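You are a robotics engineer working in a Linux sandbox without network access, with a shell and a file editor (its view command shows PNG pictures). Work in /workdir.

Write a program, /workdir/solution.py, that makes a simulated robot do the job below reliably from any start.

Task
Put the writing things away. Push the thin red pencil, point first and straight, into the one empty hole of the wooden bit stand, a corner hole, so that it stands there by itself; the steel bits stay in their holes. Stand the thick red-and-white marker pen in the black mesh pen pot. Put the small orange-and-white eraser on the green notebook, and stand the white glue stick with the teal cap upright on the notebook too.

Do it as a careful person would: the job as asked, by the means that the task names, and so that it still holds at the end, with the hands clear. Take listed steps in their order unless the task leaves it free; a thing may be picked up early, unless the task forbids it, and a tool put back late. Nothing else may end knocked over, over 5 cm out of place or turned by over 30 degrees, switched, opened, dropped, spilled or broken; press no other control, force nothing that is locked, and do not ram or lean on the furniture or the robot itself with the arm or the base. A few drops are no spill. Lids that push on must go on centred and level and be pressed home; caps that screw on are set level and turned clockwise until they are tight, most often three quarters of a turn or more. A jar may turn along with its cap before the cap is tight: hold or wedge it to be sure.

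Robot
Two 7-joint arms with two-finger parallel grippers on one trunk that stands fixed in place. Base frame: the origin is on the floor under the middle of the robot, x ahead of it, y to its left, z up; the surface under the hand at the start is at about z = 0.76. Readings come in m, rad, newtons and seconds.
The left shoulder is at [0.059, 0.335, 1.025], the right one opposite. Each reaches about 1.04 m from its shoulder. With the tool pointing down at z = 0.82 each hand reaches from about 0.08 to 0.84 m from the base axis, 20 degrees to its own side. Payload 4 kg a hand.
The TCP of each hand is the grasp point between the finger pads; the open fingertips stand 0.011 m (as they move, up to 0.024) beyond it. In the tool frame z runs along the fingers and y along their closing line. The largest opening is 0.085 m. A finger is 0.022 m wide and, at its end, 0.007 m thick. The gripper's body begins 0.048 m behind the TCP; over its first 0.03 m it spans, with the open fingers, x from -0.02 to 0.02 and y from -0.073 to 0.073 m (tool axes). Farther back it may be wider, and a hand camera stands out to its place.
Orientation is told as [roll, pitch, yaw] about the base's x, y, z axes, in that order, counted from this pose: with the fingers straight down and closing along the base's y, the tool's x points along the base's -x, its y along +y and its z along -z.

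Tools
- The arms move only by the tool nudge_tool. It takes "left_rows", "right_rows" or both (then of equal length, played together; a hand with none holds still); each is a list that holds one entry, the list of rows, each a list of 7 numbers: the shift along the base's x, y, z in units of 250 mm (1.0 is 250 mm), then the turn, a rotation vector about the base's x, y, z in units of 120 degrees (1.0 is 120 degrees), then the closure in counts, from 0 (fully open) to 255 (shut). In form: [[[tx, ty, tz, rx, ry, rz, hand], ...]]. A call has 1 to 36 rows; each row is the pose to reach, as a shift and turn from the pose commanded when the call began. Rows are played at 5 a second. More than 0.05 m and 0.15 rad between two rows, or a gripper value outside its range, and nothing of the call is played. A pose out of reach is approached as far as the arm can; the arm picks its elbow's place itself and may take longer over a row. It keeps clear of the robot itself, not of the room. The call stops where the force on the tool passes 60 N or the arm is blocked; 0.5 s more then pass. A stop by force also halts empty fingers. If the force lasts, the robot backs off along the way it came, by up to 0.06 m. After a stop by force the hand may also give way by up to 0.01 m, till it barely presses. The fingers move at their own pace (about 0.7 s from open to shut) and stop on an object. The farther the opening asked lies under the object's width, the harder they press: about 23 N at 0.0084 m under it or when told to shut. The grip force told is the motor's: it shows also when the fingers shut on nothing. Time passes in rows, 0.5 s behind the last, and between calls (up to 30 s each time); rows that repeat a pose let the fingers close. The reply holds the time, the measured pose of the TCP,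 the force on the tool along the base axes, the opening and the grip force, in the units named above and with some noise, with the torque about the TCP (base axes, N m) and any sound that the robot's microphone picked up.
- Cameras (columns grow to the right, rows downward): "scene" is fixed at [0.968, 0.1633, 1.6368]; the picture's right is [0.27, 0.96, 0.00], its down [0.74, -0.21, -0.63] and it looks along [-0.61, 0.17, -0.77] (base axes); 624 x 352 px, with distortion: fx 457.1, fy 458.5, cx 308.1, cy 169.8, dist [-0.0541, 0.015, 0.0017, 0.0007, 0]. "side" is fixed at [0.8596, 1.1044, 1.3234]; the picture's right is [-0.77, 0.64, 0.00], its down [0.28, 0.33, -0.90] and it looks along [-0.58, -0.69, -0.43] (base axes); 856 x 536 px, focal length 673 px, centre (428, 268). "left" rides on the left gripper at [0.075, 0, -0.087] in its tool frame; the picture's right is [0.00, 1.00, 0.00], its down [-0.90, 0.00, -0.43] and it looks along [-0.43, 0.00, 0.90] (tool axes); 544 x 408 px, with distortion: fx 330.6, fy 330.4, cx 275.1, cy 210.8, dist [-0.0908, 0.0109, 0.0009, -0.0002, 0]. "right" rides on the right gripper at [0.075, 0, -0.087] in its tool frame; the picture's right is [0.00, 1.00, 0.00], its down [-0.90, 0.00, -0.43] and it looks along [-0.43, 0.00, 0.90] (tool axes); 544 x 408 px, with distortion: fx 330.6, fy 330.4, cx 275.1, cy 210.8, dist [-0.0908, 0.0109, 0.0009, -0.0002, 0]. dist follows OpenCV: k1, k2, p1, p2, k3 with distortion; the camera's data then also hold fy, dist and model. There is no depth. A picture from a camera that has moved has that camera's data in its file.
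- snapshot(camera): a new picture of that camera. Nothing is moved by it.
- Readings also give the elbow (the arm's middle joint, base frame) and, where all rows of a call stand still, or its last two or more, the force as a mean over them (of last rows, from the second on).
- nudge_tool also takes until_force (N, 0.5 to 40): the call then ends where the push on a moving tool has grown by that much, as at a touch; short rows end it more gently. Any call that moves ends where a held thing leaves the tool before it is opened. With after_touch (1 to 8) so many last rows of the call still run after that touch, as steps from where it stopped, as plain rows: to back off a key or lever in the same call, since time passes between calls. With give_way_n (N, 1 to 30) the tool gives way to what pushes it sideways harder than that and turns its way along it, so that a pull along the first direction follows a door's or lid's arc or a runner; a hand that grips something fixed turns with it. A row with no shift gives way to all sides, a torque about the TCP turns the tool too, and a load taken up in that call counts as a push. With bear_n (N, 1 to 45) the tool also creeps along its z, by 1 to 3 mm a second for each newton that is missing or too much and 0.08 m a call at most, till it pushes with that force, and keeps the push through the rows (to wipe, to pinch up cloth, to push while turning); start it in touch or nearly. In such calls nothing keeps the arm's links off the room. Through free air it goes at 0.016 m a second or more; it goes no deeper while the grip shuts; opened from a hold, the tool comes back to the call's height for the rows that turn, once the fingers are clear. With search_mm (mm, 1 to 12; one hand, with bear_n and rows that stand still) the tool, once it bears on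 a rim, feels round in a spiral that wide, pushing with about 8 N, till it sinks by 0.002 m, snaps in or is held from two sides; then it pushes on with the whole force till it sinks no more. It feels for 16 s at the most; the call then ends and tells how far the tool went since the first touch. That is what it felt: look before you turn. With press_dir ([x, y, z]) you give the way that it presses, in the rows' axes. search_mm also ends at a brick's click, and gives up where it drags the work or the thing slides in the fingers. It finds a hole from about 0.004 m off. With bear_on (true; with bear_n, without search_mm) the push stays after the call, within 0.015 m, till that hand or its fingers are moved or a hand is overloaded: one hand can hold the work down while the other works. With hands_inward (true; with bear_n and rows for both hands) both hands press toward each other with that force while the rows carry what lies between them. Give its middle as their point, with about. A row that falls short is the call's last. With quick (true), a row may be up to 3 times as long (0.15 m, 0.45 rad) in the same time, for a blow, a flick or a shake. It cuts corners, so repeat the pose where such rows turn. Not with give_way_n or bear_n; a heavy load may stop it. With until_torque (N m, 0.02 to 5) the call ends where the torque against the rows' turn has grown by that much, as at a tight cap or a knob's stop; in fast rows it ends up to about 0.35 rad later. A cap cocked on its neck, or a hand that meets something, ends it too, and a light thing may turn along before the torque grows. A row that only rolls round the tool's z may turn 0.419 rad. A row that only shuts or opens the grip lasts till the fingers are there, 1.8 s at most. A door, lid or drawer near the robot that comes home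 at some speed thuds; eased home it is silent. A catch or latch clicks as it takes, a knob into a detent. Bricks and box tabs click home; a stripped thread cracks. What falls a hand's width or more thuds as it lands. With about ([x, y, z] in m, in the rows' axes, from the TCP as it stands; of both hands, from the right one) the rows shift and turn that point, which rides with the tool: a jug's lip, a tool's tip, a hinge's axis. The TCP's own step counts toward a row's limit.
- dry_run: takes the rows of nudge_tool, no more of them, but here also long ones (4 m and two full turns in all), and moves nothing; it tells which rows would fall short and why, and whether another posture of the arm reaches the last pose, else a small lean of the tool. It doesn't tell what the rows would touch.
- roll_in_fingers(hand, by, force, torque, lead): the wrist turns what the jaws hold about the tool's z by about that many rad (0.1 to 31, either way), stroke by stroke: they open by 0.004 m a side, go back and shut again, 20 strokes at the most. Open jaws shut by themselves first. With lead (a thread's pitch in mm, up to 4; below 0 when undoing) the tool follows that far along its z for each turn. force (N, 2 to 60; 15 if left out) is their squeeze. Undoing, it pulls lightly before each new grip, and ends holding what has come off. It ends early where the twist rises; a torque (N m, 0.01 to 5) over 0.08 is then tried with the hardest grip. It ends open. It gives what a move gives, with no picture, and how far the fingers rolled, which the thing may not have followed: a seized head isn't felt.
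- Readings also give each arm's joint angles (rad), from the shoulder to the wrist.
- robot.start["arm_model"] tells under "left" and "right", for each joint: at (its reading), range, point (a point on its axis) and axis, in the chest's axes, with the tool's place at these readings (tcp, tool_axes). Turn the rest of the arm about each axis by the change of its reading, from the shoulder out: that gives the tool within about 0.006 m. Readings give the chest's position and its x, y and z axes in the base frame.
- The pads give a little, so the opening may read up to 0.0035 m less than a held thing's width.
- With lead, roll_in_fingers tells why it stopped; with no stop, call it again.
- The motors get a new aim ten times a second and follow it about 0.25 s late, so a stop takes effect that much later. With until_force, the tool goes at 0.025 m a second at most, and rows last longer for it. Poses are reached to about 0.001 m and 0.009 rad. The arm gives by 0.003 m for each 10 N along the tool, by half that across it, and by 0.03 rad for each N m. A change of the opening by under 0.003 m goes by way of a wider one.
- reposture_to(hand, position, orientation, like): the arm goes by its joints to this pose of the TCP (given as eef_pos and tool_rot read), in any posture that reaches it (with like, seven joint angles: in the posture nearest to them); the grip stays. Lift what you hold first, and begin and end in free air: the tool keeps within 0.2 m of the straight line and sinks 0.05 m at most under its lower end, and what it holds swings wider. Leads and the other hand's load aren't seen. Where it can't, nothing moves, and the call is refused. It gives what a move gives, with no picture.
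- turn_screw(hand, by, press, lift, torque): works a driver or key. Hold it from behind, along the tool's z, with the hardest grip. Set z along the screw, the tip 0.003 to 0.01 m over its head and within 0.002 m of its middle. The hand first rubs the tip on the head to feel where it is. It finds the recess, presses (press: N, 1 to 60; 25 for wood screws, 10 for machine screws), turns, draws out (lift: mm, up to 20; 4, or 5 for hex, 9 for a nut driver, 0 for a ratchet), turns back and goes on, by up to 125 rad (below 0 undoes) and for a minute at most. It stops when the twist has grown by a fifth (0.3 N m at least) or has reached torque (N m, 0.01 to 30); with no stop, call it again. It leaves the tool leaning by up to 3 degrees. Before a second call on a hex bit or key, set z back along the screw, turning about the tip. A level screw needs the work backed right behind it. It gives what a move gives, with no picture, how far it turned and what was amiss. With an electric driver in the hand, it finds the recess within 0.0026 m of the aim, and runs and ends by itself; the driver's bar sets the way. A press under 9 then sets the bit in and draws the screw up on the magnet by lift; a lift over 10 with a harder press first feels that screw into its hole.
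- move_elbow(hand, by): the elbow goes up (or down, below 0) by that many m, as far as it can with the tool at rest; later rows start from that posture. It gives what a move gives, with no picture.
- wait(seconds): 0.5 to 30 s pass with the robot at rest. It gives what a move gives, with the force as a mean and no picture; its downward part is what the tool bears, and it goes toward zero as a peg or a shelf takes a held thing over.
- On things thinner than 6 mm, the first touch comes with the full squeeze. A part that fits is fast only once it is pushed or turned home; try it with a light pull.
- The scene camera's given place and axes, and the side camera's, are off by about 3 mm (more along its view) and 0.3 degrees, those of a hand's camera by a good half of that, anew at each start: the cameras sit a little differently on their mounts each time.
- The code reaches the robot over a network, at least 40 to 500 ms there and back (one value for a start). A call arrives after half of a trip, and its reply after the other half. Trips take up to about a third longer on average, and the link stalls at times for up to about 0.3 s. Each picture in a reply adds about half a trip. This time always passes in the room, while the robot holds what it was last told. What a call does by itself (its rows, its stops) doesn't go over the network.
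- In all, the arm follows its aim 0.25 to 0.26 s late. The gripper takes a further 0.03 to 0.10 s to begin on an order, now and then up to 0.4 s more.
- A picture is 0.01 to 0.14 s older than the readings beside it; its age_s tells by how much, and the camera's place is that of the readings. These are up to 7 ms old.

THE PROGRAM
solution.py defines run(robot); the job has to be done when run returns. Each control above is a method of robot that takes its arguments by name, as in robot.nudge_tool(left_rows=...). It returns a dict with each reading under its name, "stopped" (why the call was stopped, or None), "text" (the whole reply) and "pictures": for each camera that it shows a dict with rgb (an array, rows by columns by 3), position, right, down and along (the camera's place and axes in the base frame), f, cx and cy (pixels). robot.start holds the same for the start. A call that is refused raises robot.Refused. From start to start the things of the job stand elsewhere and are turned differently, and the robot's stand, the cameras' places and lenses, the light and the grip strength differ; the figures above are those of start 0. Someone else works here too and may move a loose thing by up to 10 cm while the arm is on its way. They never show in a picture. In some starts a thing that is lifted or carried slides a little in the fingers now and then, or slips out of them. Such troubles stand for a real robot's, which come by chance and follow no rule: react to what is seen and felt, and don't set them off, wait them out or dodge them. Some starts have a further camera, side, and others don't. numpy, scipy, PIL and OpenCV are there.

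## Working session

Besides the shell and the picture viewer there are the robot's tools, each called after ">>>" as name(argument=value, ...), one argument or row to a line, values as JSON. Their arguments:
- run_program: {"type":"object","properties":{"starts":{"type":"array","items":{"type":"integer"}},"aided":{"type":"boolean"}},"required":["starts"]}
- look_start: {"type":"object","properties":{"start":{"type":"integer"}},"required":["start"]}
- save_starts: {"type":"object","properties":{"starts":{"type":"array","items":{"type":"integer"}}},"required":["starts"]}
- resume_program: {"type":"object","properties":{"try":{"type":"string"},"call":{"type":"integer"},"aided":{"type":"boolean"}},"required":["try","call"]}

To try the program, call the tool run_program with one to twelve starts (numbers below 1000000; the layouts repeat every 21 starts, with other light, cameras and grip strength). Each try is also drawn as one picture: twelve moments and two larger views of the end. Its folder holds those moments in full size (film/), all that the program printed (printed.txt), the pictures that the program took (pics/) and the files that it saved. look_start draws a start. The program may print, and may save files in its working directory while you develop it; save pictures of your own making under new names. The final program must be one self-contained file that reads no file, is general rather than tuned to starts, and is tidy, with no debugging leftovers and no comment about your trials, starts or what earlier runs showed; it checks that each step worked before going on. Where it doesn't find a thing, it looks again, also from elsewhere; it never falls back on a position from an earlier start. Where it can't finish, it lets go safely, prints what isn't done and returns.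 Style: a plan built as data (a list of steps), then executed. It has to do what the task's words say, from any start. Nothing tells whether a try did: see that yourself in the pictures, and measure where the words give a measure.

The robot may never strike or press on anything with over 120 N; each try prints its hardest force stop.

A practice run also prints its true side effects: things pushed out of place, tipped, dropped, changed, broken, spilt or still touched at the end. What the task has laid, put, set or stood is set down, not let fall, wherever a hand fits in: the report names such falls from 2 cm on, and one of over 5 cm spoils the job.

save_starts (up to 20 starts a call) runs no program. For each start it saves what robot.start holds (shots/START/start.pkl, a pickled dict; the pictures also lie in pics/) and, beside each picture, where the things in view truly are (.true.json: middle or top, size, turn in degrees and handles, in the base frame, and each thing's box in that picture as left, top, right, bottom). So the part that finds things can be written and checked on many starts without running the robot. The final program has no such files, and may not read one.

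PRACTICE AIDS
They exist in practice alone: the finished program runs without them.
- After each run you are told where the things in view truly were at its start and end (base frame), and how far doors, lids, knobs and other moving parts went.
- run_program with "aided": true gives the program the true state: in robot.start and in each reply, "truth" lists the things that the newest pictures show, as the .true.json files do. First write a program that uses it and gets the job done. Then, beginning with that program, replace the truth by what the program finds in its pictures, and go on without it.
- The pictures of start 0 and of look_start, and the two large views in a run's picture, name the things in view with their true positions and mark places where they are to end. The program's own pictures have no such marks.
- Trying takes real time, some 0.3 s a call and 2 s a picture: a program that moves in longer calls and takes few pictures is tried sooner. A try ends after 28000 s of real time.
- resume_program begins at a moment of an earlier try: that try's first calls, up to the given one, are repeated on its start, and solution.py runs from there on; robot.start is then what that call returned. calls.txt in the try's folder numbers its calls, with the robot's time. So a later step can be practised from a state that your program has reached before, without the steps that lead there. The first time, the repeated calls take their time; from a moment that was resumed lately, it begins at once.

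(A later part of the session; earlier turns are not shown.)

```bash
cd /workdir; cat src/25_pot.py src/26_stand.py src/28_hand.py src/30_model.py
```

```text
def ring_strength(view, xs, ys, z, radius):
    """For each place of a grid, how clearly a level ring of this radius shows round it."""
    cell = xs[1] - xs[0]
    plane = np.stack([*np.meshgrid(xs, ys, indexing="ij"), np.full((len(xs), len(ys)), z)], -1)
    pixels = view.project(plane)
    shade = cv2.GaussianBlur(sample(cv2.GaussianBlur(view.shade, (0, 0), 0.7), pixels), (0, 0), 0.6)
    dull = 1 - np.max([view.colour[name] for name in ("red", "orange", "wood", "green", "teal")], axis=0)
    seen = cv2.erode(sample(view.open, pixels), np.ones((5, 5)))
    along_x, along_y = np.gradient(shade)
    weight = seen * sample(dull, pixels) / (along_x ** 2 + along_y ** 2 + 0.035 ** 2)
    offsets = np.arange(-int(radius / cell) - 4, int(radius / cell) + 5) * cell
    dx, dy = np.meshgrid(offsets, offsets, indexing="ij")
    ring = np.exp(-0.5 * ((np.hypot(dx, dy) - radius) / 0.0018) ** 2)
    ring, turn = ring / ring.sum(), 2 * np.arctan2(dy, dx)
    return (cv2.filter2D((along_x ** 2 - along_y ** 2) * weight, -1, ring * np.cos(turn), borderType=0)
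            + cv2.filter2D(2 * along_x * along_y * weight, -1, ring * np.sin(turn), borderType=0))


def find_pot(views, near=None, within=0.15, avoid=()):
    """The black pot hardly differs from the table; its rim and its foot show as rings."""
    height, cell = KINDS["pot"].size[0], 0.002
    if near is None:
        xs, ys = np.arange(0.15, 1.1, cell), np.arange(-0.9, 1.1, cell)
    else:
        xs, ys = (np.arange(c - within - 0.05, c + within + 0.05, cell) for c in near[:2])
    total = 0.0
    for view in views:
        rim = ring_strength(view, xs, ys, TABLE + height - 0.002, 0.0385)
        foot = ring_strength(view, xs, ys, TABLE + 0.003, 0.036)
        slack = np.ones((3, 3) if len(views) == 1 else (5, 5))
        strength = np.maximum(0.7 * rim + 0.3 * cv2.dilate(foot, np.ones((3, 3))), 0)
        total = total + cv2.GaussianBlur(cv2.dilate(strength, slack), (0, 0), 1.0)
    for place in avoid:
        total[np.hypot(xs[:, None] - place[0], ys - place[1]) < 0.04] = 0.0
    i, j = np.unravel_index(np.argmax(total), total.shape)
    return Thing("pot", np.array([xs[i], ys[j], TABLE + height / 2]), UP, float(total[i, j]))


def circle(radius, count=12):
    return radius * level(np.linspace(-np.pi, np.pi, count, endpoint=False))


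def fit_holes(view, stand):
    """The stand placed more exactly by its pattern of holes; the score says how clear that is."""
    shade = cv2.GaussianBlur(view.shade, (0, 0), 1.0)
    inner = np.vstack([circle(0.0025, 6), [0.003 * UP, 0.006 * UP]])

    def score(params):
        along = level(params[:, 2])
        frames = np.stack([along, np.cross(UP, along), np.broadcast_to(UP, along.shape)], 1)
        centres = np.column_stack([params[:, :2], np.full(len(params), stand.centre[2])])
        holes = (centres[:, None] + HOLES @ frames)[:, :, None]
        around = view.project(holes + circle(0.009, 8))
        contrast = np.median(sample(shade, around), -1) - sample(shade, view.project(holes + inner)).mean(-1)
        seen = sample(view.open, around).min(-1)
        return (seen * np.tanh(contrast / 0.5) * sample(view.colour["wood"], around).mean(-1) + (1 - seen) * 0.2).mean(-1)

    shifts = grid(np.arange(-0.03, 0.031, 0.003), np.arange(-0.012, 0.013, 0.003), (-0.06, 0.0, 0.06))
    guesses = np.column_stack([stand.point(shifts * [1, 1, 0])[:, :2], stand.yaw + shifts[:, 2]])
    params, clarity = climb(score, guesses[np.argmax(score(guesses))], [0.001, 0.001, 0.02], shrinks=3)
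    return Thing("stand", np.append(params[:2], stand.centre[2]), level(params[2]), clarity)


def emptiness(view, holes):
    """For each hole, how brown it is inside: an empty one shows wood, the others steel."""
    pixels = view.project(holes[:, None] + np.vstack([circle(0.0012, 6) + z * UP for z in (0.0, 0.002, 0.004)]))
    red, blue = (sample(view.rgb[..., channel].astype(np.float32), pixels).sum(1) for channel in (0, 2))
    return (red - blue) / (red + blue + 1)


def centre_hole(view, hole):
    """The middle of the dark disc nearest to where the hole is thought to be, and its contrast."""
    offsets = np.arange(-0.004, 0.0041, 0.00025)
    places = hole + grid(offsets, offsets, (0.0,))
    inside, outside = (sample(view.shade, view.project(places[:, None] + circle(radius, 24)))
                       for radius in (0.003, 0.005))
    contrast = np.tanh((outside - inside) / 0.5).mean(1)
    return places[np.argmax(contrast)], float(contrast.max())


def pencil_point(view, tip, axis):
    """Where the pencil's point seems to be, from the end of its paint; `tip` is a guess at it."""
    across = unit(np.cross(axis, view.eye - tip))
    near_side = 0.0033 * np.cross(across, axis)
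    lengths, sides = np.arange(-0.06, 0.04, 0.0004), np.arange(-0.012, 0.0121, 0.0003)
    red = sample(view.colour["red"],
                 view.project(tip + near_side + lengths[:, None, None] * axis + sides[:, None] * across))
    widths = red.sum(1)
    painted = int(np.argmax(widths < 0.5 * np.median(widths[:30])))
    if painted < 30:
        raise Setback("the pencil's point can't be made out")
    side = np.average(sides, weights=red[painted - 30:painted - 5].sum(0))
    return tip + (lengths[painted] + KINDS["pencil"].size[0] / 2 - PAINT[1]) * axis + side * across


def find_in_pot(view, pot):
    """The best fit of the marker standing in the pot, however it leans."""
    kind, floor = KINDS["marker"], TABLE + POT_FLOOR
    places = np.vstack([[[0, 0, 0]], circle(0.014, 6), circle(0.028, 12)])[:, :2]
    guesses = np.array([[*foot, *rim] for foot in places for rim in places])
    fits = []
    for way_up in (1, -1):
        def poses(params):
            feet = np.column_stack([pot.centre[:2] + params[:, :2], np.full(len(params), floor)])
            axes = unit(np.column_stack([params[:, 2:] - params[:, :2], np.full(len(params), pot.top - floor)]))
            return feet + axes * kind.size[0] / 2, way_up * axes

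        def score(params):
            inside = np.maximum(np.hypot(*params[:, :2].T), np.hypot(*params[:, 2:].T)) < 0.036
            return view.match(kind, *poses(params)) * inside

        params, quality = climb(score, guesses[np.argmax(score(guesses))], [0.004] * 4, shrinks=2)
        fits.append(Thing("marker", *(value[0] for value in poses(params[None])), quality))
    return max(fits, key=lambda fit: fit.score)

# ---------------------------------------------------------------- the hand

MAX_OPENING = 0.085
PAD_HALF_WIDTH = 0.011
CAMERA = np.array([0.075, 0.0, -0.087])
CLEAR_SIGHT = np.array([-0.2, 0.0, 0.98])


def tool_frame(yaw, tilt):
    """Tool axes (columns) with a level closing line. The camera's side faces `yaw`; with
    `tilt` above 0 the fingers point that way too and the camera is on top."""
    yaw, tilt = np.broadcast_arrays(yaw, tilt)
    ahead, tilt = level(yaw), tilt[..., None]
    x, z = np.cos(tilt) * ahead + np.sin(tilt) * UP, np.sin(tilt) * ahead - np.cos(tilt) * UP
    return np.stack([x, np.cross(z, x), z], -1)


def fingertip(opening):
    """How far the fingertips stand beyond the TCP."""
    return float(np.interp(opening, [0.0, 0.018, 0.031, 0.045, 0.065, 0.085],
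                           [0.0243, 0.0242, 0.0234, 0.0218, 0.0177, 0.011]))


def finger_corners(opening):
    """Corner sets, in the tool frame, of the parts of the fingers that the hand's camera sees."""
    tip, gap = fingertip(opening), opening / 2
    pad = grid((-0.012, 0.012), (gap - 0.001, gap + 0.009), (tip + 0.001, tip - 0.04))
    joint = grid((-0.014, 0.014), (gap, gap + 0.018), (tip - 0.028, tip - 0.06))
    link = np.vstack([grid((-0.015, 0.015), (gap + 0.012, gap + 0.026), (tip - 0.038,)),
                      grid((-0.02, 0.02), (0.004, 0.075), (-0.055,))])
    return [part * [1, side, 1] for part in (pad, joint, link) for side in (-1, 1)]



def hand_balls(opening):
    """Balls (x, y, z, radius) in the tool frame that enclose the hand up to the wrist."""
    tip, gap = fingertip(opening), opening / 2
    finger = np.array([[0, gap + 0.001, tip - 0.010, 0.010], [0, gap + 0.003, tip - 0.028, 0.012],
                       [0, gap + 0.015, tip - 0.050, 0.016], [0, gap / 2 + 0.034, -0.060, 0.020]])
    body = [[0, 0, -0.088, 0.040], [0, 0, -0.130, 0.045], [0, 0, -0.170, 0.055], [0, 0, -0.220, 0.050],
            [0, 0, -0.265, 0.050], [0, 0, -0.310, 0.060], [0.083, 0, -0.100, 0.028], [-0.048, 0, -0.110, 0.030]]
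    return np.vstack([finger, finger * [1, -1, 1, 1], body])


def pose_of(position, yaw, tilt):
    """Poses are rows of five numbers: the TCP's place, yaw and tilt."""
    position, yaw, tilt = np.asarray(position, float), np.asarray(yaw, float), np.asarray(tilt, float)
    return np.stack(np.broadcast_arrays(*np.moveaxis(position, -1, 0), yaw, tilt), -1)


def axes_of(poses):
    return tool_frame(poses[..., 3], poses[..., 4])


def pose_with(local, at, yaw, tilt):
    """The pose(s) that bring a point of the tool frame to the place `at`."""
    return pose_of(at - tool_frame(yaw, tilt) @ np.asarray(local, float), yaw, tilt)


def moved(poses, up=0.0, back=0.0, aside=0.0):
    """Poses raised, drawn back along the fingers, or shifted level toward the camera's side."""
    shift = up * UP - back * axes_of(poses)[..., 2] + aside * level(poses[..., 3])
    return pose_of(poses[..., :3] + shift, poses[..., 3], poses[..., 4])


def looking_at(point, yaw, tilt, distance):
    """The pose(s) from which the hand's camera sees a point clear of the fingers."""
    return pose_with(CAMERA + distance * CLEAR_SIGHT, point, yaw, tilt)


@dataclass
class Load:
    """What a hand holds, in the tool frame. `down` is to point down when it is put away."""
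    name: str
    centre: np.ndarray
    axis: np.ndarray
    down: np.ndarray
    width: float

    @property
    def foot(self):
        return self.centre + self.down * KINDS[self.name].size[0 if abs(self.down @ self.axis) > 0.7 else 2] / 2

    @property
    def tilt(self):
        """The tool's tilt at which it is the right way up."""
        return float(np.arctan2(-self.down[0], self.down[2]))

    def balls(self):
        length, width, _ = KINDS[self.name].size
        spine = self.centre + np.linspace(-1, 1, 5)[:, None] * self.axis * (length - width) / 2
        return np.column_stack([spine, np.full(5, width / 2)])

    def corners(self):
        balls = self.balls()
        return (balls[[0, -1], None, :3] + grid(*[(-1, 1)] * 3) * (balls[0, 3] + 0.001)).reshape(-1, 3)


# ---------------------------------------------------------------- choosing poses and routes

UPPER_ARM, FOREARM, WRIST_TO_TCP = 0.4208, 0.3143, 0.3095
JOINT_SIGNS = {"left": np.array([-1, 1, 1, 1, 1, 1, 1]), "right": np.array([1, 1, -1, 1, -1, 1, -1])}
# Lowest and highest angles: shoulder swing (outward), elbow, forearm roll, wrist, tool roll.
EASY = np.array([[-0.8, 0.6, -1.8, 0.5, -2.4], [1.8, 2.2, 1.8, 1.7, 2.4]])
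UTMOST = np.array([[-1.5, 0.2, -2.8, 0.12, -3.4], [2.4, 2.5, 2.8, 1.98, 3.4]])
RULED_OUT = 100.0           # costs are counted in seconds; this much means "not this way"
SPEED, TURN_SPEED = 0.22, 0.66
CRUISE = TABLE + 0.11       # on the way, hand and load stay above this ...
BERTH = 0.03                # ... and this far from every known thing
YAWS = np.linspace(-np.pi, np.pi, 24, endpoint=False)


def posture(shoulder, poses):
    """Joint angles, elbow and wrist of the arm with its elbow up."""
    axes = axes_of(poses)
    wrist = poses[..., :3] - WRIST_TO_TCP * axes[..., 2]
    way = wrist - shoulder
    reach = np.linalg.norm(way, axis=-1)
    cosine = (reach ** 2 - UPPER_ARM ** 2 - FOREARM ** 2) / (2 * UPPER_ARM * FOREARM)
    bend = np.arccos(np.clip(cosine, -1, 1)) - np.maximum(cosine - 1, 0)
    swing = np.arctan2(way[..., 1], way[..., 0])
    lean = np.arccos(way[..., 2] / reach) - np.arctan2(FOREARM * np.sin(bend), UPPER_ARM + FOREARM * np.cos(bend))
    forearm = tool_frame(swing, np.pi - lean - bend) * [-1, -1, 1]
    hand = np.swapaxes(forearm, -1, -2) @ axes * [-1, -1, 1]
    angles = [swing, lean, np.zeros_like(lean), bend, np.arctan2(hand[..., 1, 2], hand[..., 0, 2]),
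              np.arccos(np.clip(hand[..., 2, 2], -1, 1)), np.arctan2(hand[..., 2, 1], -hand[..., 2, 0])]
    return np.stack(angles, -1), wrist - FOREARM * forearm[..., 2], wrist


def strain(shoulder, angles):
    """The cost of postures near the ends of the joints' ranges."""
    angles = angles[..., [0, 3, 4, 5, 6]] * [np.sign(shoulder[1]), 1, 1, 1, 1]
    excess = np.maximum(((angles[..., None, :] - EASY) / (UTMOST - EASY)).max(-2), 0)
    return (5 * excess ** 2 + RULED_OUT * ramp(excess, 1.0, 1.1)).sum(-1)


def placed(shoulder, poses, balls):
    """Middles and radii of the tool's balls and of the forearm's at these poses."""
    _, elbow, wrist = posture(shoulder, poses)
    middles = poses[..., None, :3] + balls[:, :3] @ np.swapaxes(axes_of(poses), -1, -2)
    forearm = wrist[..., None, :] + np.array([[0.25], [0.5], [0.75]]) * (elbow - wrist)[..., None, :]
    return np.concatenate([middles, forearm], -2), np.append(balls[:, 3], [0.055] * 3)


def posts_of(thing):
    """Upright cylinders (x, y, radius, top) that enclose a thing."""
    length, width, _ = thing.kind.size
    if thing.upright:
        return [[*thing.centre[:2], thing.kind.sway + width / 2, thing.top]]
    if thing.name == "notebook":
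        return [[*thing.point([x, y, 0])[:2], 0.038, thing.top] for x, y in grid((-0.072, 0, 0.072), (-0.043, 0.043))]
    along = np.linspace(-1, 1, int(length / 0.03) + 1) * (length - width) / 2
    top = thing.top + (BIT_HEIGHT if thing.name == "stand" else 0.0)
    return [[*(thing.centre + x * thing.axis)[:2], 0.55 * width, top] for x in along]


def gaps(middles, radii, posts):
    """Each ball's distance from the nearest post."""
    beside = np.hypot(middles[..., :1] - posts[:, 0], middles[..., 1:2] - posts[:, 1]) - posts[:, 2]
    above = middles[..., 2:] - posts[:, 3]
    outside = np.hypot(np.maximum(beside, 0), np.maximum(above, 0))
    return (outside + np.minimum(np.maximum(beside, above), 0)).min(-1) - radii


def pose_cost(shoulder, poses, balls, posts):
    """The cost of poses that strain the arm or bring it close to things."""
    gap = gaps(*placed(shoulder, poses, balls), posts).min(-1)
    return (strain(shoulder, posture(shoulder, poses)[0])
            + 10 * ramp(gap, BERTH, 0.0) ** 2 + RULED_OUT * ramp(gap, 0.002, -0.004))


def duration(steps):
    """How long the arm takes for these changes of pose."""
    return np.maximum(np.linalg.norm(steps[..., :3], axis=-1) / SPEED,
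                      np.linalg.norm(steps[..., 3:], axis=-1) / TURN_SPEED)


def nearest_turn(poses, start):
    """The same poses with their yaw counted the short way round from `start`."""
    return pose_of(poses[..., :3], start[3] + wrap(poses[..., 3] - start[3]), poses[..., 4])


def route_cost(shoulder, roll, routes, balls, posts):
    """The cost of routes of equally many corners; `roll` is the last joint's present angle."""
    steps = np.diff(routes, axis=1)
    share = np.linspace(0, 1, 12, endpoint=False)[:, None]
    poses = (routes[:, :-1, None] + share * steps[:, :, None]).reshape(len(routes), -1, 5)
    poses = np.concatenate([poses, routes[:, -1:]], 1)
    angles = np.unwrap(posture(shoulder, poses)[0], axis=1)
    angles[..., 6] += 2 * np.pi * np.round((roll - angles[:, :1, 6]) / (2 * np.pi))
    strains = strain(shoulder, angles)
    middles, radii = placed(shoulder, poses, balls)
    gap, height = gaps(middles, radii, posts), middles[..., 2] - radii
    least_gap, least_height = BERTH, CRUISE
    for end in (slice(0, 1), slice(-1, None)):
        away = middles - middles[:, end]
        least_gap = np.minimum(least_gap, gap[:, end] - 0.002 + 0.25 * np.linalg.norm(away, axis=-1))
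        least_height = np.minimum(least_height, height[:, end] - 0.004 + 0.7 * np.linalg.norm(away[..., :2], axis=-1))
    closeness = np.maximum(least_gap - gap, 0).max((1, 2)) + 0.4 * np.maximum(least_height - height, 0).max((1, 2))
    length = duration(steps).sum(1) + 2 * np.linalg.norm(steps[..., :3], axis=-1).sum(1)
    return length + np.maximum(strains.max(1) - strains[:, 0], strains[:, -1]) + RULED_OUT * closeness / 0.015


def best_route(start, goal, cost):
    """Bends the straight way at two corners for as long as that lowers its cost."""
    rng = np.random.default_rng(0)
    route = np.linspace(start, goal, 4)
    raised = np.array([[start, moved(start, up=up), moved(goal, up=max(start[2] + up - goal[2], 0)), goal]
                       for up in (0.03, 0.06, 0.1, 0.15, 0.2, 0.26)])
    trials = np.concatenate([route[None], raised])
    for spread in (1.0, 1.0, 0.7, 0.7, 0.5, 0.5, 0.3, 0.3, 0.2):
        costs = cost(trials)
        route = trials[np.argmin(costs)]
        trials = np.repeat(route[None], 40, 0)
        changes = rng.normal(size=(36, 2, 5)) * (rng.random((36, 2, 5)) < 0.3)
        trials[4:, 1:3] += changes * spread * [0.05, 0.05, 0.07, 0.6, 0.4]
        trials[1:4] += np.array([0.15, 0.4, 1.0])[:, None, None] * (np.linspace(start, goal, 4) - route)
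    return route, float(costs.min())
```

```bash
cd /workdir; cat src/40_arm.py src/50_desk.py src/60_take.py
```

```text
# ---------------------------------------------------------------- moving

ROW_TIME = 0.2
TOOL_AT_REST = np.diag([-1.0, 1.0, -1.0])   # the tool's axes at roll, pitch and yaw 0
SHUT = 0.0


def spread_along(corners, shares):
    """Poses at these shares of the time that a route takes."""
    times = np.append(0, np.cumsum(duration(np.diff(corners, axis=0)) + 1e-6))
    return np.column_stack([np.interp(shares * times[-1], times, values) for values in corners.T])


class Arm:
    """One arm with its hand and camera."""

    def __init__(self, robot, hand):
        self.robot, self.hand, self.reading = robot, hand, robot.start
        chest = np.array(robot.start["chest position"])
        base = np.array(robot.start["arm_model"][hand]["point"][0])
        self.shoulder = chest + [base[0], base[1], 0.0] @ np.array(robot.start["chest axes"])
        self.opening = MAX_OPENING
        self.load = None

    def read(self, name):
        return np.array(self.reading[f"{self.hand}_{name}"], float)

    @property
    def position(self):
        return self.read("eef_pos")

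    @property
    def axes(self):
        return Rotation.from_euler("xyz", self.read("tool_rot")).as_matrix() @ TOOL_AT_REST

    @property
    def pose(self):
        axes = self.axes
        return pose_of(self.position, np.arctan2(axes[0, 1], -axes[1, 1]), np.arctan2(axes[2, 0], -axes[2, 2]))

    def in_room(self, local):
        return self.position + np.asarray(local) @ self.axes.T

    def in_tool(self, point):
        return (point - self.position) @ self.axes

    def balls(self):
        if self.load is None:
            return hand_balls(self.opening)
        return np.vstack([hand_balls(self.load.width), self.load.balls()])

    def view(self, picture=None):
        """What the hand's camera sees past the fingers and their load."""
        picture = picture or self.robot.snapshot(camera=self.hand)["pictures"][self.hand]
        covered = finger_corners(float(self.read("width"))) + ([self.load.corners()] if self.load else [])
        return View(picture, [self.in_room(corners) for corners in covered])

    def rows(self, poses=None):
        """The rows that go through these poses, or one that stands still."""
        changes = np.zeros((1, 6))
        if poses is not None:
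            turns = Rotation.from_matrix(axes_of(poses) @ self.axes.T).as_rotvec()
            changes = np.hstack([(poses[:, :3] - self.position) / 0.25, turns / np.radians(120)])
        closure = min(round((MAX_OPENING - self.opening) * 3000), 255)
        return {f"{self.hand}_rows": [[[*change, closure] for change in changes.tolist()]]}

    def call(self, control, **arguments):
        """Makes a move, checks that the load is still there and tells whether the move was stopped."""
        try:
            self.reading = control(**arguments)
        except self.robot.Refused as refusal:
            raise Setback(f"a move was refused: {refusal}") from None
        if self.load and self.read("width") < 0.55 * self.load.width:
            name, self.load = self.load.name, None
            raise Slipped(f"the {name} slipped out of the fingers")
        return bool(self.reading["stopped"])

    def follow(self, *corners):
        """Goes through these poses in straight lines, starting and ending gently."""
        corners = np.array([self.pose, *corners])
        corners[:, 3] = np.unwrap(corners[:, 3])
        count = int(np.ceil(duration(np.diff(corners, axis=0)).sum() / ROW_TIME - 1.4))
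        pace = np.array([0.5] + [1.0] * max(count, 0) + [0.65, 0.3, 0.08])
        poses = spread_along(corners, np.cumsum(pace) / pace.sum())
        turned = np.linalg.norm(np.diff(poses[:, 3:], axis=0), axis=1).sum()
        for part in np.array_split(poses, max(len(poses) // 36, int(turned / 2.8)) + 1):
            if self.call(self.robot.nudge_tool, **self.rows(part)):
                raise Setback(f"the {self.hand} arm was stopped on its way")
        miss = nearest_turn(corners[-1], self.pose) - self.pose
        if np.linalg.norm(miss[:3]) > 0.008 or np.linalg.norm(miss[3:]) > 0.05:
            raise Setback(f"the {self.hand} arm fell short of its goal")

    def lower(self, pose, force, step=0.003):
        """Goes down to a pose slowly, first lining up with it, and tells whether it met something."""
        drop = self.position[2] - pose[2]
        count = int(np.clip(np.ceil(drop / step), 1, 35))
        poses = np.array([moved(pose, up=drop * share) for share in np.linspace(1, 0, count + 1)])
        return self.call(self.robot.nudge_tool, until_force=force, **self.rows(poses))

    def set_fingers(self, opening):
        self.opening = opening
        self.call(self.robot.nudge_tool, **self.rows())

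    def reaches(self, corners):
        """Asks the robot whether the arm can go through these poses from where it is."""
        corners = np.array([self.pose, *corners])
        corners[:, 3] = np.unwrap(corners[:, 3])
        try:
            reply = self.robot.dry_run(**self.rows(spread_along(corners, np.linspace(0, 1, 37)[1:])))
        except self.robot.Refused:
            return False
        return "fall short" not in reply["text"]

    def travel(self, goal, posts, then=()):
        """Goes round the posts to a pose from which the poses `then` can be reached.
        Tells whether there was such a way."""
        start, balls = self.pose, self.balls()
        roll = JOINT_SIGNS[self.hand][6] * self.read("joint angles")[6]
        short = nearest_turn(goal, start)
        long = short - [0, 0, 0, 2 * np.pi * np.sign(short[3] - start[3]), 0]
        ends = [short, long] if abs(short[3] - start[3]) > 0.1 else [short]
        routes = [best_route(start, end, lambda routes: route_cost(self.shoulder, roll, routes, balls, posts))
                  for end in ends]
        for route, cost in sorted(routes, key=lambda entry: entry[1]):
            corners = spread_along(route, np.linspace(0, 1, 61)[1:])
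            if cost < RULED_OUT and self.reaches([*corners, *then]):
                self.follow(*corners)
                return True
        return False

    def unwind(self):
        """Rises, then goes by the joints into an easy posture in front of the shoulder."""
        self.follow(moved(self.pose, up=max(TABLE + 0.42 - self.position[2], 0.0)))
        pose = pose_of([self.shoulder[0] + 0.4, self.shoulder[1], TABLE + 0.42], 0.0, 0.0)
        self.call(self.robot.reposture_to, hand=self.hand, position=pose[:3].tolist(),
                  orientation=Rotation.from_matrix(axes_of(pose) @ TOOL_AT_REST).as_euler("xyz").tolist(),
                  like=(JOINT_SIGNS[self.hand] * posture(self.shoulder, pose)[0]).tolist())


# ---------------------------------------------------------------- knowing where things are

SURE = {"pot": 0.45, **{name: 0.76 for name in KINDS if name != "pot"}}    # scores that settle a close look
CHANGE_OF_HAND = 8.0
VANTAGES = ((0.45, 0.3), (0.45, 0.75), (0.8, 0.45), (0.8, 0.0), (0.45, -0.1), (0.5, -0.5))


class Desk:
    """The robot's two arms and all that it knows about the things on the table."""

    def __init__(self, robot):
        self.robot = robot
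        self.arms = {hand: Arm(robot, hand) for hand in HANDS}
        self.arm = None         # the one at work
        self.things = {}
        self.sure = set()       # seen well by a hand's camera
        self.put_away = set()
        self.last_seen = {}
        self.mistaken = {name: [] for name in KINDS}
        self.hole = None        # the empty one, in the stand's own frame
        self.failed = []        # (hand, pose) that could not be reached or did not work
        pictures = robot.start["pictures"]
        self.fixed_cameras = [camera for camera in pictures if camera not in HANDS]
        for hand, arm in self.arms.items():
            self.notice(arm.view(pictures[hand]), KINDS)
        self.survey([self.arms[camera].view(picture) if camera in HANDS else View(picture)
                     for camera, picture in pictures.items()], [name for name in KINDS if name not in self.sure])

    def posts(self, *without):
        """All that is to be kept clear of, the robot's own columns included."""
        columns = [[*arm.shoulder[:2], 0.06, arm.shoulder[2] + 0.06] for arm in self.arms.values()]
        return np.array([[0.0, 0.0, 0.05, 2.0], *columns,
                         *(post for name, thing in self.things.items() if name not in without
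                           for post in posts_of(thing))])

    def sight(self, view, name, near=None):
        """The best fit of a thing that is still about, standing or lying, on the table or the notebook."""
        avoid = self.mistaken[name] if near is None else ()
        if name == "pot":
            return find_pot([view], near, avoid=avoid)
        fits = [find(view, name, TABLE, upright, near, avoid=avoid) for upright in ((1, 0) if name == "glue" else (0,))]
        fit = max(filter(None, fits), key=lambda fit: fit.score + 0.12 * fit.upright, default=None)
        notebook = self.things.get("notebook")
        if fit and notebook and name not in ("notebook", "stand") and notebook.inset(fit.centre) > 0:
            return find(view, name, notebook.top, int(fit.upright), fit.centre, 0.06)
        return fit

    def believe(self, thing):
        old = self.things.get(thing.name)
        if thing.name in ("stand", "notebook") and old and thing.axis @ old.axis < 0:
            thing = replace(thing, axis=-thing.axis)
        self.things[thing.name] = thing
        self.last_seen[thing.name] = thing.centre

    def forget(self, name):
        self.things.pop(name, None)
        self.sure.discard(name)
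        self.put_away.discard(name)
        if name == "stand":
            self.hole = None

    def notice(self, view, names):
        """Takes in those of these things that a hand's camera shows whole and beyond doubt."""
        for name in names:
            known = self.things.get(name)
            if known and view.shows(outline_of(known)) < 0.9:
                continue
            fit = self.sight(view, name, known and known.centre)
            if fit and fit.score > SURE[name] + (0.0 if known else 0.08) and view.shows(outline_of(fit)) > 0.9:
                self.believe(fit)
                self.sure.add(name)

    def survey(self, views, names):
        """Takes for each thing the place that most of these pictures agree on."""
        for name in names:
            if name == "pot":
                pot = find_pot(views, avoid=self.mistaken[name])
                fits = [pot] if pot.score > 0.25 * len(views) ** 0.7 else []
            else:
                fits = [fit for fit in (self.sight(view, name) for view in views) if fit and fit.score > FOUND + 0.05]
            if fits:
                self.believe(max(fits, key=lambda fit: fit.score + sum(
                    other.score - FOUND for other in fits if apart(fit.centre, other.centre) < 0.04)))

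    def fixed_views(self):
        return [View(self.robot.snapshot(camera=camera)["pictures"][camera]) for camera in self.fixed_cameras]

    def locate(self, name, sure=False):
        """A thing's place. If it isn't known, it is looked for: where it last was, then all over."""
        places = [np.array([*place, TABLE]) for place in VANTAGES]
        places = [None] + ([self.last_seen[name]] if name in self.last_seen else []) + places
        while True:
            if name in self.things and sure and name not in self.sure:
                self.look_at(self.things[name].centre, 0.3)
                if not self.look_again(name):
                    self.mistaken[name].append(self.last_seen[name])
            if name in self.things:
                return self.things[name]
            if not places:
                self.mistaken[name].clear()
                raise Setback(f"the {name} is nowhere to be seen")
            place = places.pop(0)
            if place is None:
                self.survey(self.fixed_views(), [name])
            else:
                self.look_at(place, 0.42)
                self.survey([self.arm.view()], [name])

    def look_again(self, name, others=True):
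        """Looks for a thing near its known place with the working hand; forgets it if it isn't there."""
        view = self.arm.view()
        fit = self.sight(view, name, self.things[name].centre)
        hidden = 1 - view.shows(outline_of(fit)) if fit else 1.0
        if hidden > 0.6 or fit.score < SURE[name] * (1 - (1.0 if name == "pot" else 0.25) * hidden):
            self.forget(name)
            return None
        self.believe(fit)
        self.sure.add(name)
        if others:
            self.notice(view, [other for other in self.things if other != name and other not in self.put_away])
        return view

    def effort(self, hand, poses):
        """The cost of getting a hand to these poses, and of trying again what has failed."""
        start = self.arms[hand].pose
        cost = duration(nearest_turn(poses, start) - start)
        if self.arm and hand != self.arm.hand:
            cost = cost + CHANGE_OF_HAND
        for failed_hand, pose in self.failed:
            if failed_hand == hand:
                cost = cost + 15 * ramp(duration(nearest_turn(poses, pose) - pose), 0.9, 0.0)
        return cost

    def use(self, hand):
        """Sets one arm to work, after parking the other."""
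        if self.arm is not self.arms[hand]:
            self.park(self.arms[HANDS[1 - HANDS.index(hand)]])
            self.arm = self.arms[hand]
        return self.arm

    def park(self, arm):
        poses = pose_of(arm.shoulder + [0.22, 0.27 * np.sign(arm.shoulder[1]), 0.08], YAWS, 0.0)
        costs = pose_cost(arm.shoulder, poses, arm.balls(), self.posts()) + self.effort(arm.hand, poses)
        self.go(arm, poses[np.argmin(costs)])

    def go(self, arm, pose, then=()):
        if not arm.travel(pose, self.posts(), then):
            arm.unwind()
            if not arm.travel(pose, self.posts(), then):
                self.failed.append((arm.hand, pose))
                raise Setback(f"the {arm.hand} arm finds no way there")

    def look_at(self, point, distance, yaws=YAWS, tilts=(0.0, 0.2, 0.45, 0.7, 0.9)):
        """Brings a hand's camera to the most convenient of these views of a point."""
        poses = looking_at(point, *grid(yaws, tilts).T, distance)
        hands = [self.arm.hand] if self.arm and self.arm.load else HANDS
        costs = [pose_cost(self.arms[hand].shoulder, poses, self.arms[hand].balls(), self.posts())
                 + self.effort(hand, poses) + 2 * poses[:, 4] for hand in hands]
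        index, choice = np.unravel_index(np.argmin(costs), np.shape(costs))
        self.go(self.use(hands[index]), poses[choice])


# ---------------------------------------------------------------- picking up

PLAYS = ((0.026, 0.0), (0.014, 4.0))    # how much wider than a thing the fingers open, and the dislike of that
RELEASE = 0.02                          # the same when they let go


@dataclass
class Grip:
    pose: np.ndarray
    load: Load
    dislike: float
    opening: float = MAX_OPENING
    hand: str = ""


def grip_on(thing, pose, down, width, dislike):
    axes = axes_of(pose)
    return Grip(pose, Load(thing.name, (thing.centre - pose[:3]) @ axes, thing.axis @ axes, down @ axes, width), dislike)


def low_pinch(point, support, yaw, tilt, width):
    """The pose in which the pads pinch over `point` with their lowest corner just above the support."""
    tip = fingertip(width)
    pose = pose_with([-PAD_HALF_WIDTH * min(tilt / 0.7, 1.0), 0.0, tip], point, yaw, tilt)
    pose[2] = support + 0.001 + tip * np.cos(tilt) + PAD_HALF_WIDTH * np.sin(tilt)
    return pose


def grips_on(thing, step):
    """All the ways to take a thing. A rod that lies is taken with the fingers slanting toward
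    the end that is to go down; slanting as much the other way then stands it up."""
    length, width, _ = thing.kind.size
    if thing.upright:
        pinch = thing.centre + (step.holds[0][0] - length / 2) * UP
        return [grip_on(thing, pose_with([0, 0, 0.008], pinch, yaw, tilt), -UP, width, 3 * tilt)
                for yaw, tilt in grid(YAWS, (0.0, 0.35, 0.7, 0.95))]
    if not step.ends:
        return [grip_on(thing, low_pinch(thing.centre, thing.foot, thing.yaw + quarter * np.pi / 2, tilt, span),
                        -UP, span, 3 * tilt + 60 * span)
                for quarter, span in enumerate((width, length, width, length)) for tilt in (0.0, 0.3, 0.6, 0.85)]
    grips = []
    for end, (reach, tilt, dislike) in itertools.product(step.ends, step.holds):
        down = end * thing.axis
        pinch = thing.centre + (length / 2 - reach) * down
        pose = low_pinch(pinch, thing.foot, np.arctan2(down[1], down[0]), tilt, width)
        grips.append(grip_on(thing, pose, down, width, dislike))
    return grips


def puts_for(desk, step, hand, load):
    """All the poses in which a hand could put its load away, and their costs."""
    spots = step.spots(desk, step)
    yaws = np.tile(YAWS, len(spots))
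    feet, dislike = np.repeat(spots[:, :3], len(YAWS), 0), np.repeat(spots[:, 3], len(YAWS))
    poses = pose_with(load.foot, feet, yaws, load.tilt)
    shoulder, posts = desk.arms[hand].shoulder, desk.posts(step.thing, step.target)
    balls = np.vstack([hand_balls(min(load.width + RELEASE, MAX_OPENING)), load.balls()])
    costs = np.max([pose_cost(shoulder, stage, balls, posts)
                    for stage in (poses, moved(poses, *step.hover), moved(poses, back=0.08))], axis=0)
    if step.target == "stand":
        outward = unit(np.sign(desk.hole) * [1, 1, 0]) @ desk.things["stand"].frame.T
        costs += 2 * ramp(level(yaws) @ outward, 0.0, -0.8)
    return poses, costs + dislike


def best_grip(desk, step, thing):
    """The hand and grip that make taking a thing and putting it away easiest, and the cost."""
    grips = [replace(grip, opening=min(grip.load.width + play, MAX_OPENING), dislike=grip.dislike + dislike)
             for grip in grips_on(thing, step) for play, dislike in PLAYS]
    poses = np.array([grip.pose for grip in grips])
    posts = desk.posts(thing.name, *(["notebook"] if thing.foot > TABLE + 0.005 else []))
    choices = []
    for hand, arm in desk.arms.items():
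        puts, efforts = {}, desk.effort(hand, poses)
        for grip, effort in zip(grips, efforts):
            key = (round(grip.load.tilt, 2), round(grip.load.foot[2], 3), grip.load.width)
            if key not in puts:
                puts[key] = puts_for(desk, step, hand, grip.load)
            put_poses, put_costs = puts[key]
            stages = np.array([grip.pose, moved(grip.pose, up=0.06)])
            cost = (grip.dislike + effort + pose_cost(arm.shoulder, stages, hand_balls(grip.opening), posts).max()
                    + np.min(put_costs + duration(nearest_turn(put_poses, grip.pose) - grip.pose)))
            choices.append((cost, replace(grip, hand=hand)))
    cost, grip = min(choices, key=lambda choice: choice[0])
    return grip, cost


def line_up(desk, step):
    """Brings open fingers right above a thing, following it if it is moved, and gives the grip."""
    settled = False
    for _ in range(10):
        thing = desk.locate(step.thing)
        grip, cost = best_grip(desk, step, thing)
        if cost > RULED_OUT and step.thing in desk.sure:
            raise Setback(f"no grip on the {step.thing} serves")
        arm = desk.use(grip.hand)
        arm.opening = grip.opening
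        above = moved(grip.pose, up=thing.top + 0.012 - grip.pose[2] + 0.025)
        miss = nearest_turn(above, arm.pose) - arm.pose
        if settled and np.linalg.norm(miss[:3]) < 0.008 and np.linalg.norm(miss[3:]) < 0.1:
            return grip
        if settled:
            desk.go(arm, above, then=[grip.pose])
        else:
            poses = looking_at(thing.centre, grip.pose[3], np.array([0.2, 0.45, 0.7, 0.9]), 0.25 + thing.height / 2)
            costs = pose_cost(arm.shoulder, poses, arm.balls(), desk.posts()) + 2 * np.abs(poses[:, 4] - grip.pose[4])
            desk.go(arm, poses[np.argmin(costs)], then=[above, grip.pose] if cost < RULED_OUT else [])
        seen = desk.look_again(step.thing, others=not settled)
        settled = bool(seen) and apart(thing.centre, desk.things[step.thing].centre) < (0.015 if settled else 0.05)
    raise Setback(f"the {step.thing} doesn't stay where it was seen")


def take(desk, step):
    """Picks a thing up and lifts it a little."""
    grip = line_up(desk, step)
    arm, thing = desk.arm, desk.things[step.thing]
    desk.failed.append((arm.hand, grip.pose))
    if thing.upright:
        if arm.lower(grip.pose, 3.0, step=0.005):
            raise Setback(f"the fingers met the {step.thing} too early")
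    else:
        growth = (fingertip(grip.load.width) - fingertip(grip.opening)) * np.cos(grip.pose[4])
        touched = arm.lower(moved(grip.pose, up=-growth - 0.005), 3.0, step=0.004)
        if arm.position[2] > grip.pose[2] + 0.004:
            raise Setback(f"the fingers met something beside the {step.thing}")
        if touched:
            arm.follow(moved(arm.pose, up=growth + 0.0008))
    arm.set_fingers(SHUT)
    width = float(arm.read("width"))
    if not 0.45 * min(thing.kind.size) < width < grip.load.width + 0.005:
        arm.set_fingers(grip.opening)
        desk.forget(step.thing)
        raise Setback(f"the fingers missed the {step.thing}")
    desk.failed.pop()
    arm.load = replace(grip_on(thing, arm.pose, axes_of(grip.pose) @ grip.load.down, width, 0.0).load, width=width)
    arm.load.centre[1] = arm.load.axis[1] = arm.load.down[1] = 0.0
    arm.load.axis = grip.load.axis
    desk.taken_from = arm.pose
    desk.forget(step.thing)
    arm.follow(moved(arm.pose, up=0.04))
```

```bash
cd /workdir; cat src/70_put.py src/80_plan.py; cat dev/offline.py
```

```text
# ---------------------------------------------------------------- putting away

def find_empty_hole(desk):
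    """Looks closely at the stand's four corner holes, from further sides while in doubt."""
    votes = np.zeros(len(CORNER_HOLES))
    for _ in range(4):
        stand = desk.locate("stand")
        desk.look_at(stand.centre, 0.24, tilts=(0.2, 0.45))
        view = desk.look_again("stand")
        desk.failed.append((desk.arm.hand, desk.arm.pose))
        if view:
            desk.believe(fit_holes(view, desk.things["stand"]))
            corners = desk.things["stand"].point(CORNER_HOLES)
            if view.shows(corners) > 0.99:
                votes += emptiness(view, corners)
            if np.diff(np.sort(votes))[-1] > 0.1:
                desk.hole = CORNER_HOLES[np.argmax(votes)]
                desk.failed.clear()
                return
    raise Setback("no corner hole looks empty")


def hole_spots(desk, step):
    return np.array([[*desk.things["stand"].point(desk.hole - HOLE_DEPTH * UP), 0.0]])


def pot_spots(desk, step):
    return np.array([[*desk.things["pot"].centre[:2], TABLE + POT_FLOOR, 0.0]])


def notebook_spots(desk, step):
    """Places well inside the cover. The first thing goes off the middle, to leave room for the second."""
    notebook = desk.things["notebook"]
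    local = grid((-0.05, -0.025, 0.0, 0.025, 0.05), (-0.03, 0.0, 0.03), (notebook.height / 2,))
    points = notebook.point(local)
    others = [thing for thing in desk.things.values()
              if thing.name not in ("notebook", step.thing) and notebook.inset(thing.centre) > 0]
    free = np.abs(local[:, 0]) > 0.04
    if others:
        free = np.array([min(apart(point, other.centre) for other in others) > 0.065 for point in points])
    return np.column_stack([points, 30 * np.linalg.norm(local[:, :2], axis=1) + 30 * ~free])


def bring(desk, step):
    """Carries the load to just over its target, following that if it is moved.
    Gives the pose in which to put it and the last picture."""
    arm, view = desk.arm, None
    for _ in range(6):
        prepare(desk, step)
        poses, costs = puts_for(desk, step, arm.hand, arm.load)
        hovers = moved(poses, *step.hover)
        choice = np.argmin(costs + desk.effort(arm.hand, hovers))
        if costs[choice] > RULED_OUT:
            raise Setback(f"the {arm.hand} hand can't get at the {step.target}")
        miss = nearest_turn(hovers[choice], arm.pose) - arm.pose
        if view and np.linalg.norm(miss[:3]) < 0.02 and np.linalg.norm(miss[3:]) < 0.15:
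            return poses[choice], view
        desk.go(arm, hovers[choice], then=[poses[choice]])
        view = desk.look_again(step.target, others=False)
    raise Setback(f"the {step.target} doesn't stay where it was seen")


def let_go(desk):
    """Opens the fingers and draws them back; the thing is taken to be where they left it."""
    arm = desk.arm
    load, arm.load = arm.load, None
    desk.believe(Thing(load.name, arm.in_room(load.centre), arm.axes @ load.axis))
    arm.set_fingers(min(load.width + RELEASE, MAX_OPENING))
    arm.follow(moved(arm.pose, back=0.05), moved(arm.pose, back=0.08, up=0.03))


def set_down(desk, step):
    """Lowers the load onto its target until it touches, and lets go there."""
    pose, _ = bring(desk, step)
    arm = desk.arm
    clear = step.hover[0] if step.target == "pot" else 0.025
    arm.follow(moved(pose, up=step.hover[0]), moved(pose, up=clear))
    if not arm.lower(moved(pose, up=-0.025), 3.0, step=0.004):
        raise Setback(f"the {step.thing} met nothing where the {step.target} should be")
    if arm.position[2] > pose[2] + 0.035:
        desk.forget(step.target)
        raise Setback(f"the {step.thing} met something on its way down")
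    let_go(desk)


def push_in(desk, step):
    """Lines the pencil's point up with the hole by sight and pushes it home. If it lands beside
    the hole, the picture of that tells exactly where the point is."""
    pose, view = bring(desk, step)
    arm, load = desk.arm, desk.arm.load
    desk.believe(fit_holes(view, desk.things["stand"]))
    hole, contrast = centre_hole(view, desk.things["stand"].point(desk.hole))
    if contrast < 0.25:
        desk.forget("stand")
        raise Setback("the empty hole doesn't show where it should")
    tip = pencil_point(view, arm.in_room(load.foot), arm.axes @ load.down)
    for _ in range(6):
        load.centre = load.centre + arm.in_tool(tip) - load.foot
        pose = pose_with(load.foot, hole, pose[3], load.tilt)
        arm.follow(moved(pose, up=max(arm.position[2] - pose[2], 0.008)), moved(pose, up=0.008))
        arm.lower(moved(pose, up=-HOLE_DEPTH - 0.008), 3.0, step=0.002)
        view = arm.view()
        tip = pencil_point(view, arm.in_room(load.foot), arm.axes @ load.down)
        if tip[2] < hole[2] - 0.6 * HOLE_DEPTH and apart(tip, hole) < 0.005:
            arm.lower(moved(arm.pose, up=-0.005), 6.0, step=0.001)
            let_go(desk)
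            return
        tip = view.on_plane(view.project(tip), hole[2])[0]
        arm.follow(moved(arm.pose, up=0.008))
        tip = tip + 0.008 * UP
    raise Setback("the pencil doesn't find the hole")


def pencil_stands(desk, view):
    hole = hole_spots(desk, None)[0, :3]
    fit = find(view, "pencil", hole[2], -1, hole, 0.06)
    return fit if fit and fit.score > 0.66 and apart(fit.centre, hole) < 0.015 else None


def marker_stands(desk, view):
    fit = find_in_pot(view, desk.things["pot"])
    return replace(fit, centre=desk.things["pot"].centre * [1, 1, 0] + fit.centre[2] * UP, axis=UP) if fit.score > 0.5 else None


def on_notebook(name, upright):
    def check(desk, view):
        fit = desk.sight(view, name, desk.things[name].centre)
        good = fit and fit.score > 0.7 and fit.upright == upright and desk.things["notebook"].inset(fit.centre) > 0.02
        return fit if good else None
    return check


# ---------------------------------------------------------------- the plan

@dataclass(frozen=True)
class Step:
    words: str
    thing: str
    target: str
    spots: object           # gives the places (x, y, z, dislike) for the thing's foot
    put: object
    check: object           # gives the thing if a picture shows it put away
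    hover: tuple            # up, back and aside from the end pose: there the target is looked at again
    ends: tuple = ()        # the ends (along its x) that may go down; none if it is laid flat
    holds: tuple = ()       # ways to grip it: distance from that end, the fingers' slant, dislike


PLAN = [
    Step("push the pencil into the empty hole of the bit stand", "pencil", "stand",
         hole_spots, push_in, pencil_stands, hover=(0.037, 0.0, 0.03), ends=(1,),
         holds=((0.115, 0.785, 0), (0.095, 0.785, 2), (0.135, 0.785, 3), (0.105, 0.61, 6), (0.085, 0.61, 7))),
    Step("stand the marker in the pen pot", "marker", "pot",
         pot_spots, set_down, marker_stands, hover=(0.12, 0.0, 0.07), ends=(-1, 1),
         holds=((0.118, 0.785, 0), (0.118, 0.61, 3), (0.116, 0.45, 7))),
    Step("put the eraser on the notebook", "eraser", "notebook",
         notebook_spots, set_down, on_notebook("eraser", False), hover=(0.11, 0.0, 0.0)),
    Step("stand the glue stick on the notebook", "glue", "notebook",
         notebook_spots, set_down, on_notebook("glue", True), hover=(0.09, 0.0, 0.0), ends=(-1,),
         holds=((0.066, 0.785, 0), (0.075, 0.61, 5))),
]
TRIES = 6


def prepare(desk, step):
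    """Makes sure that a step's target is known."""
    desk.locate(step.target)
    if step.target == "stand" and desk.hole is None:
        find_empty_hole(desk)


def confirm(desk, step):
    """Tells whether a step's result is there to be seen, looking from a second place if need be."""
    for first in (True, False):
        if step.thing not in desk.things:
            return False
        if not first:
            desk.look_at(desk.things[step.thing].centre, 0.33, tilts=(0.7, 0.9))
        fit = step.check(desk, desk.arm.view())
        if fit:
            desk.believe(fit)
            desk.put_away.add(step.thing)
            return True
    desk.forget(step.thing)
    return False


def recover(desk, step, setback):
    """Gets the hand clear after a setback."""
    arm = desk.arm
    if isinstance(setback, Slipped):
        desk.last_seen[step.thing] = np.append(arm.position[:2], TABLE)
    if arm and arm.position[2] < TABLE + 0.25:
        try:
            arm.follow(moved(arm.pose, up=0.06))
        except Setback as second:
            print(f"  and {second}")


def carry_out(desk, step):
    for _ in range(TRIES):
        try:
            if not (desk.arm and desk.arm.load):
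                prepare(desk, step)
                desk.locate("pot", sure=True)
                take(desk, step)
            step.put(desk, step)
            if confirm(desk, step):
                return True
            print(f"  the {step.thing} isn't where it belongs")
        except Setback as setback:
            print(f"  {setback}")
            recover(desk, step, setback)
    return False


def run(robot):
    desk = Desk(robot)
    for step in PLAN:
        print(step.words)
        desk.failed.clear()
        if not carry_out(desk, step):
            print(f"NOT DONE: {step.words}")
    desk.park(desk.arm)
# survey + first grip choices on saved starts
import sys,os,time,pickle; sys.path.insert(0,'dev')
from evalv import truthall, starts
exec(''.join(open(f'src/{f}').read() for f in sorted(os.listdir('src'))))
N={'pencil':'pencil','marker':'marker pen','glue':'glue stick','eraser':'eraser','notebook':'notebook','stand':'bit stand','pot':'pen pot'}
class R: pass
ss=[int(a) for a in sys.argv[2:]] or starts()
for s in ss:
    r=R(); r.start=pickle.load(open(f'shots/{s}/start.pkl','rb')); T=truthall(s)
    if 'noside' in sys.argv[1]: r.start['pictures'].pop('side',None)
    t0=time.time(); d=Desk(r); out=f'{s:6d} {time.time()-t0:.1f}s'
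    for n in KINDS:
        if n not in d.things: out+=f' {n}:MISSING'; continue
        e=apart(d.things[n].centre,T[N[n]]['centre'])
        if e>0.02 or (n=='glue' and not d.things[n].upright): out+=f" {n}:{e*1e3:.0f}mm({d.things[n].score:.2f}{' SURE' if n in d.sure else ''})"
    out+=' unsure '+','.join(n for n in KINDS if n not in d.sure)
    if 'grip' in sys.argv[1]:
        d.hole=CORNER_HOLES[np.argmin([apart(p,T['stand hole for the size eight star bit']['top']) for p in d.things['stand'].point(CORNER_HOLES)])]
        for st in PLAN:
            t0=time.time(); g,c=best_grip(d,st,d.things[st.thing]); out+=f'\n      {st.thing} {g.hand} y{np.degrees(g.pose[3]):.0f} t{np.degrees(g.pose[4]):.0f} w{g.load.width} cost {c:.1f} ({time.time()-t0:.1f}s)' if 'v' in sys.argv[1] else f' | {g.hand[0]} t{np.degrees(g.pose[4]):.0f} {c:.0f}'
            if st.thing=='pencil': d.things['pencil']=Thing('pencil',hole_spots(d,st)[0,:3]+0.086*UP,-UP)
            else: d.things.pop(st.thing)
    print(out,flush=True)
```

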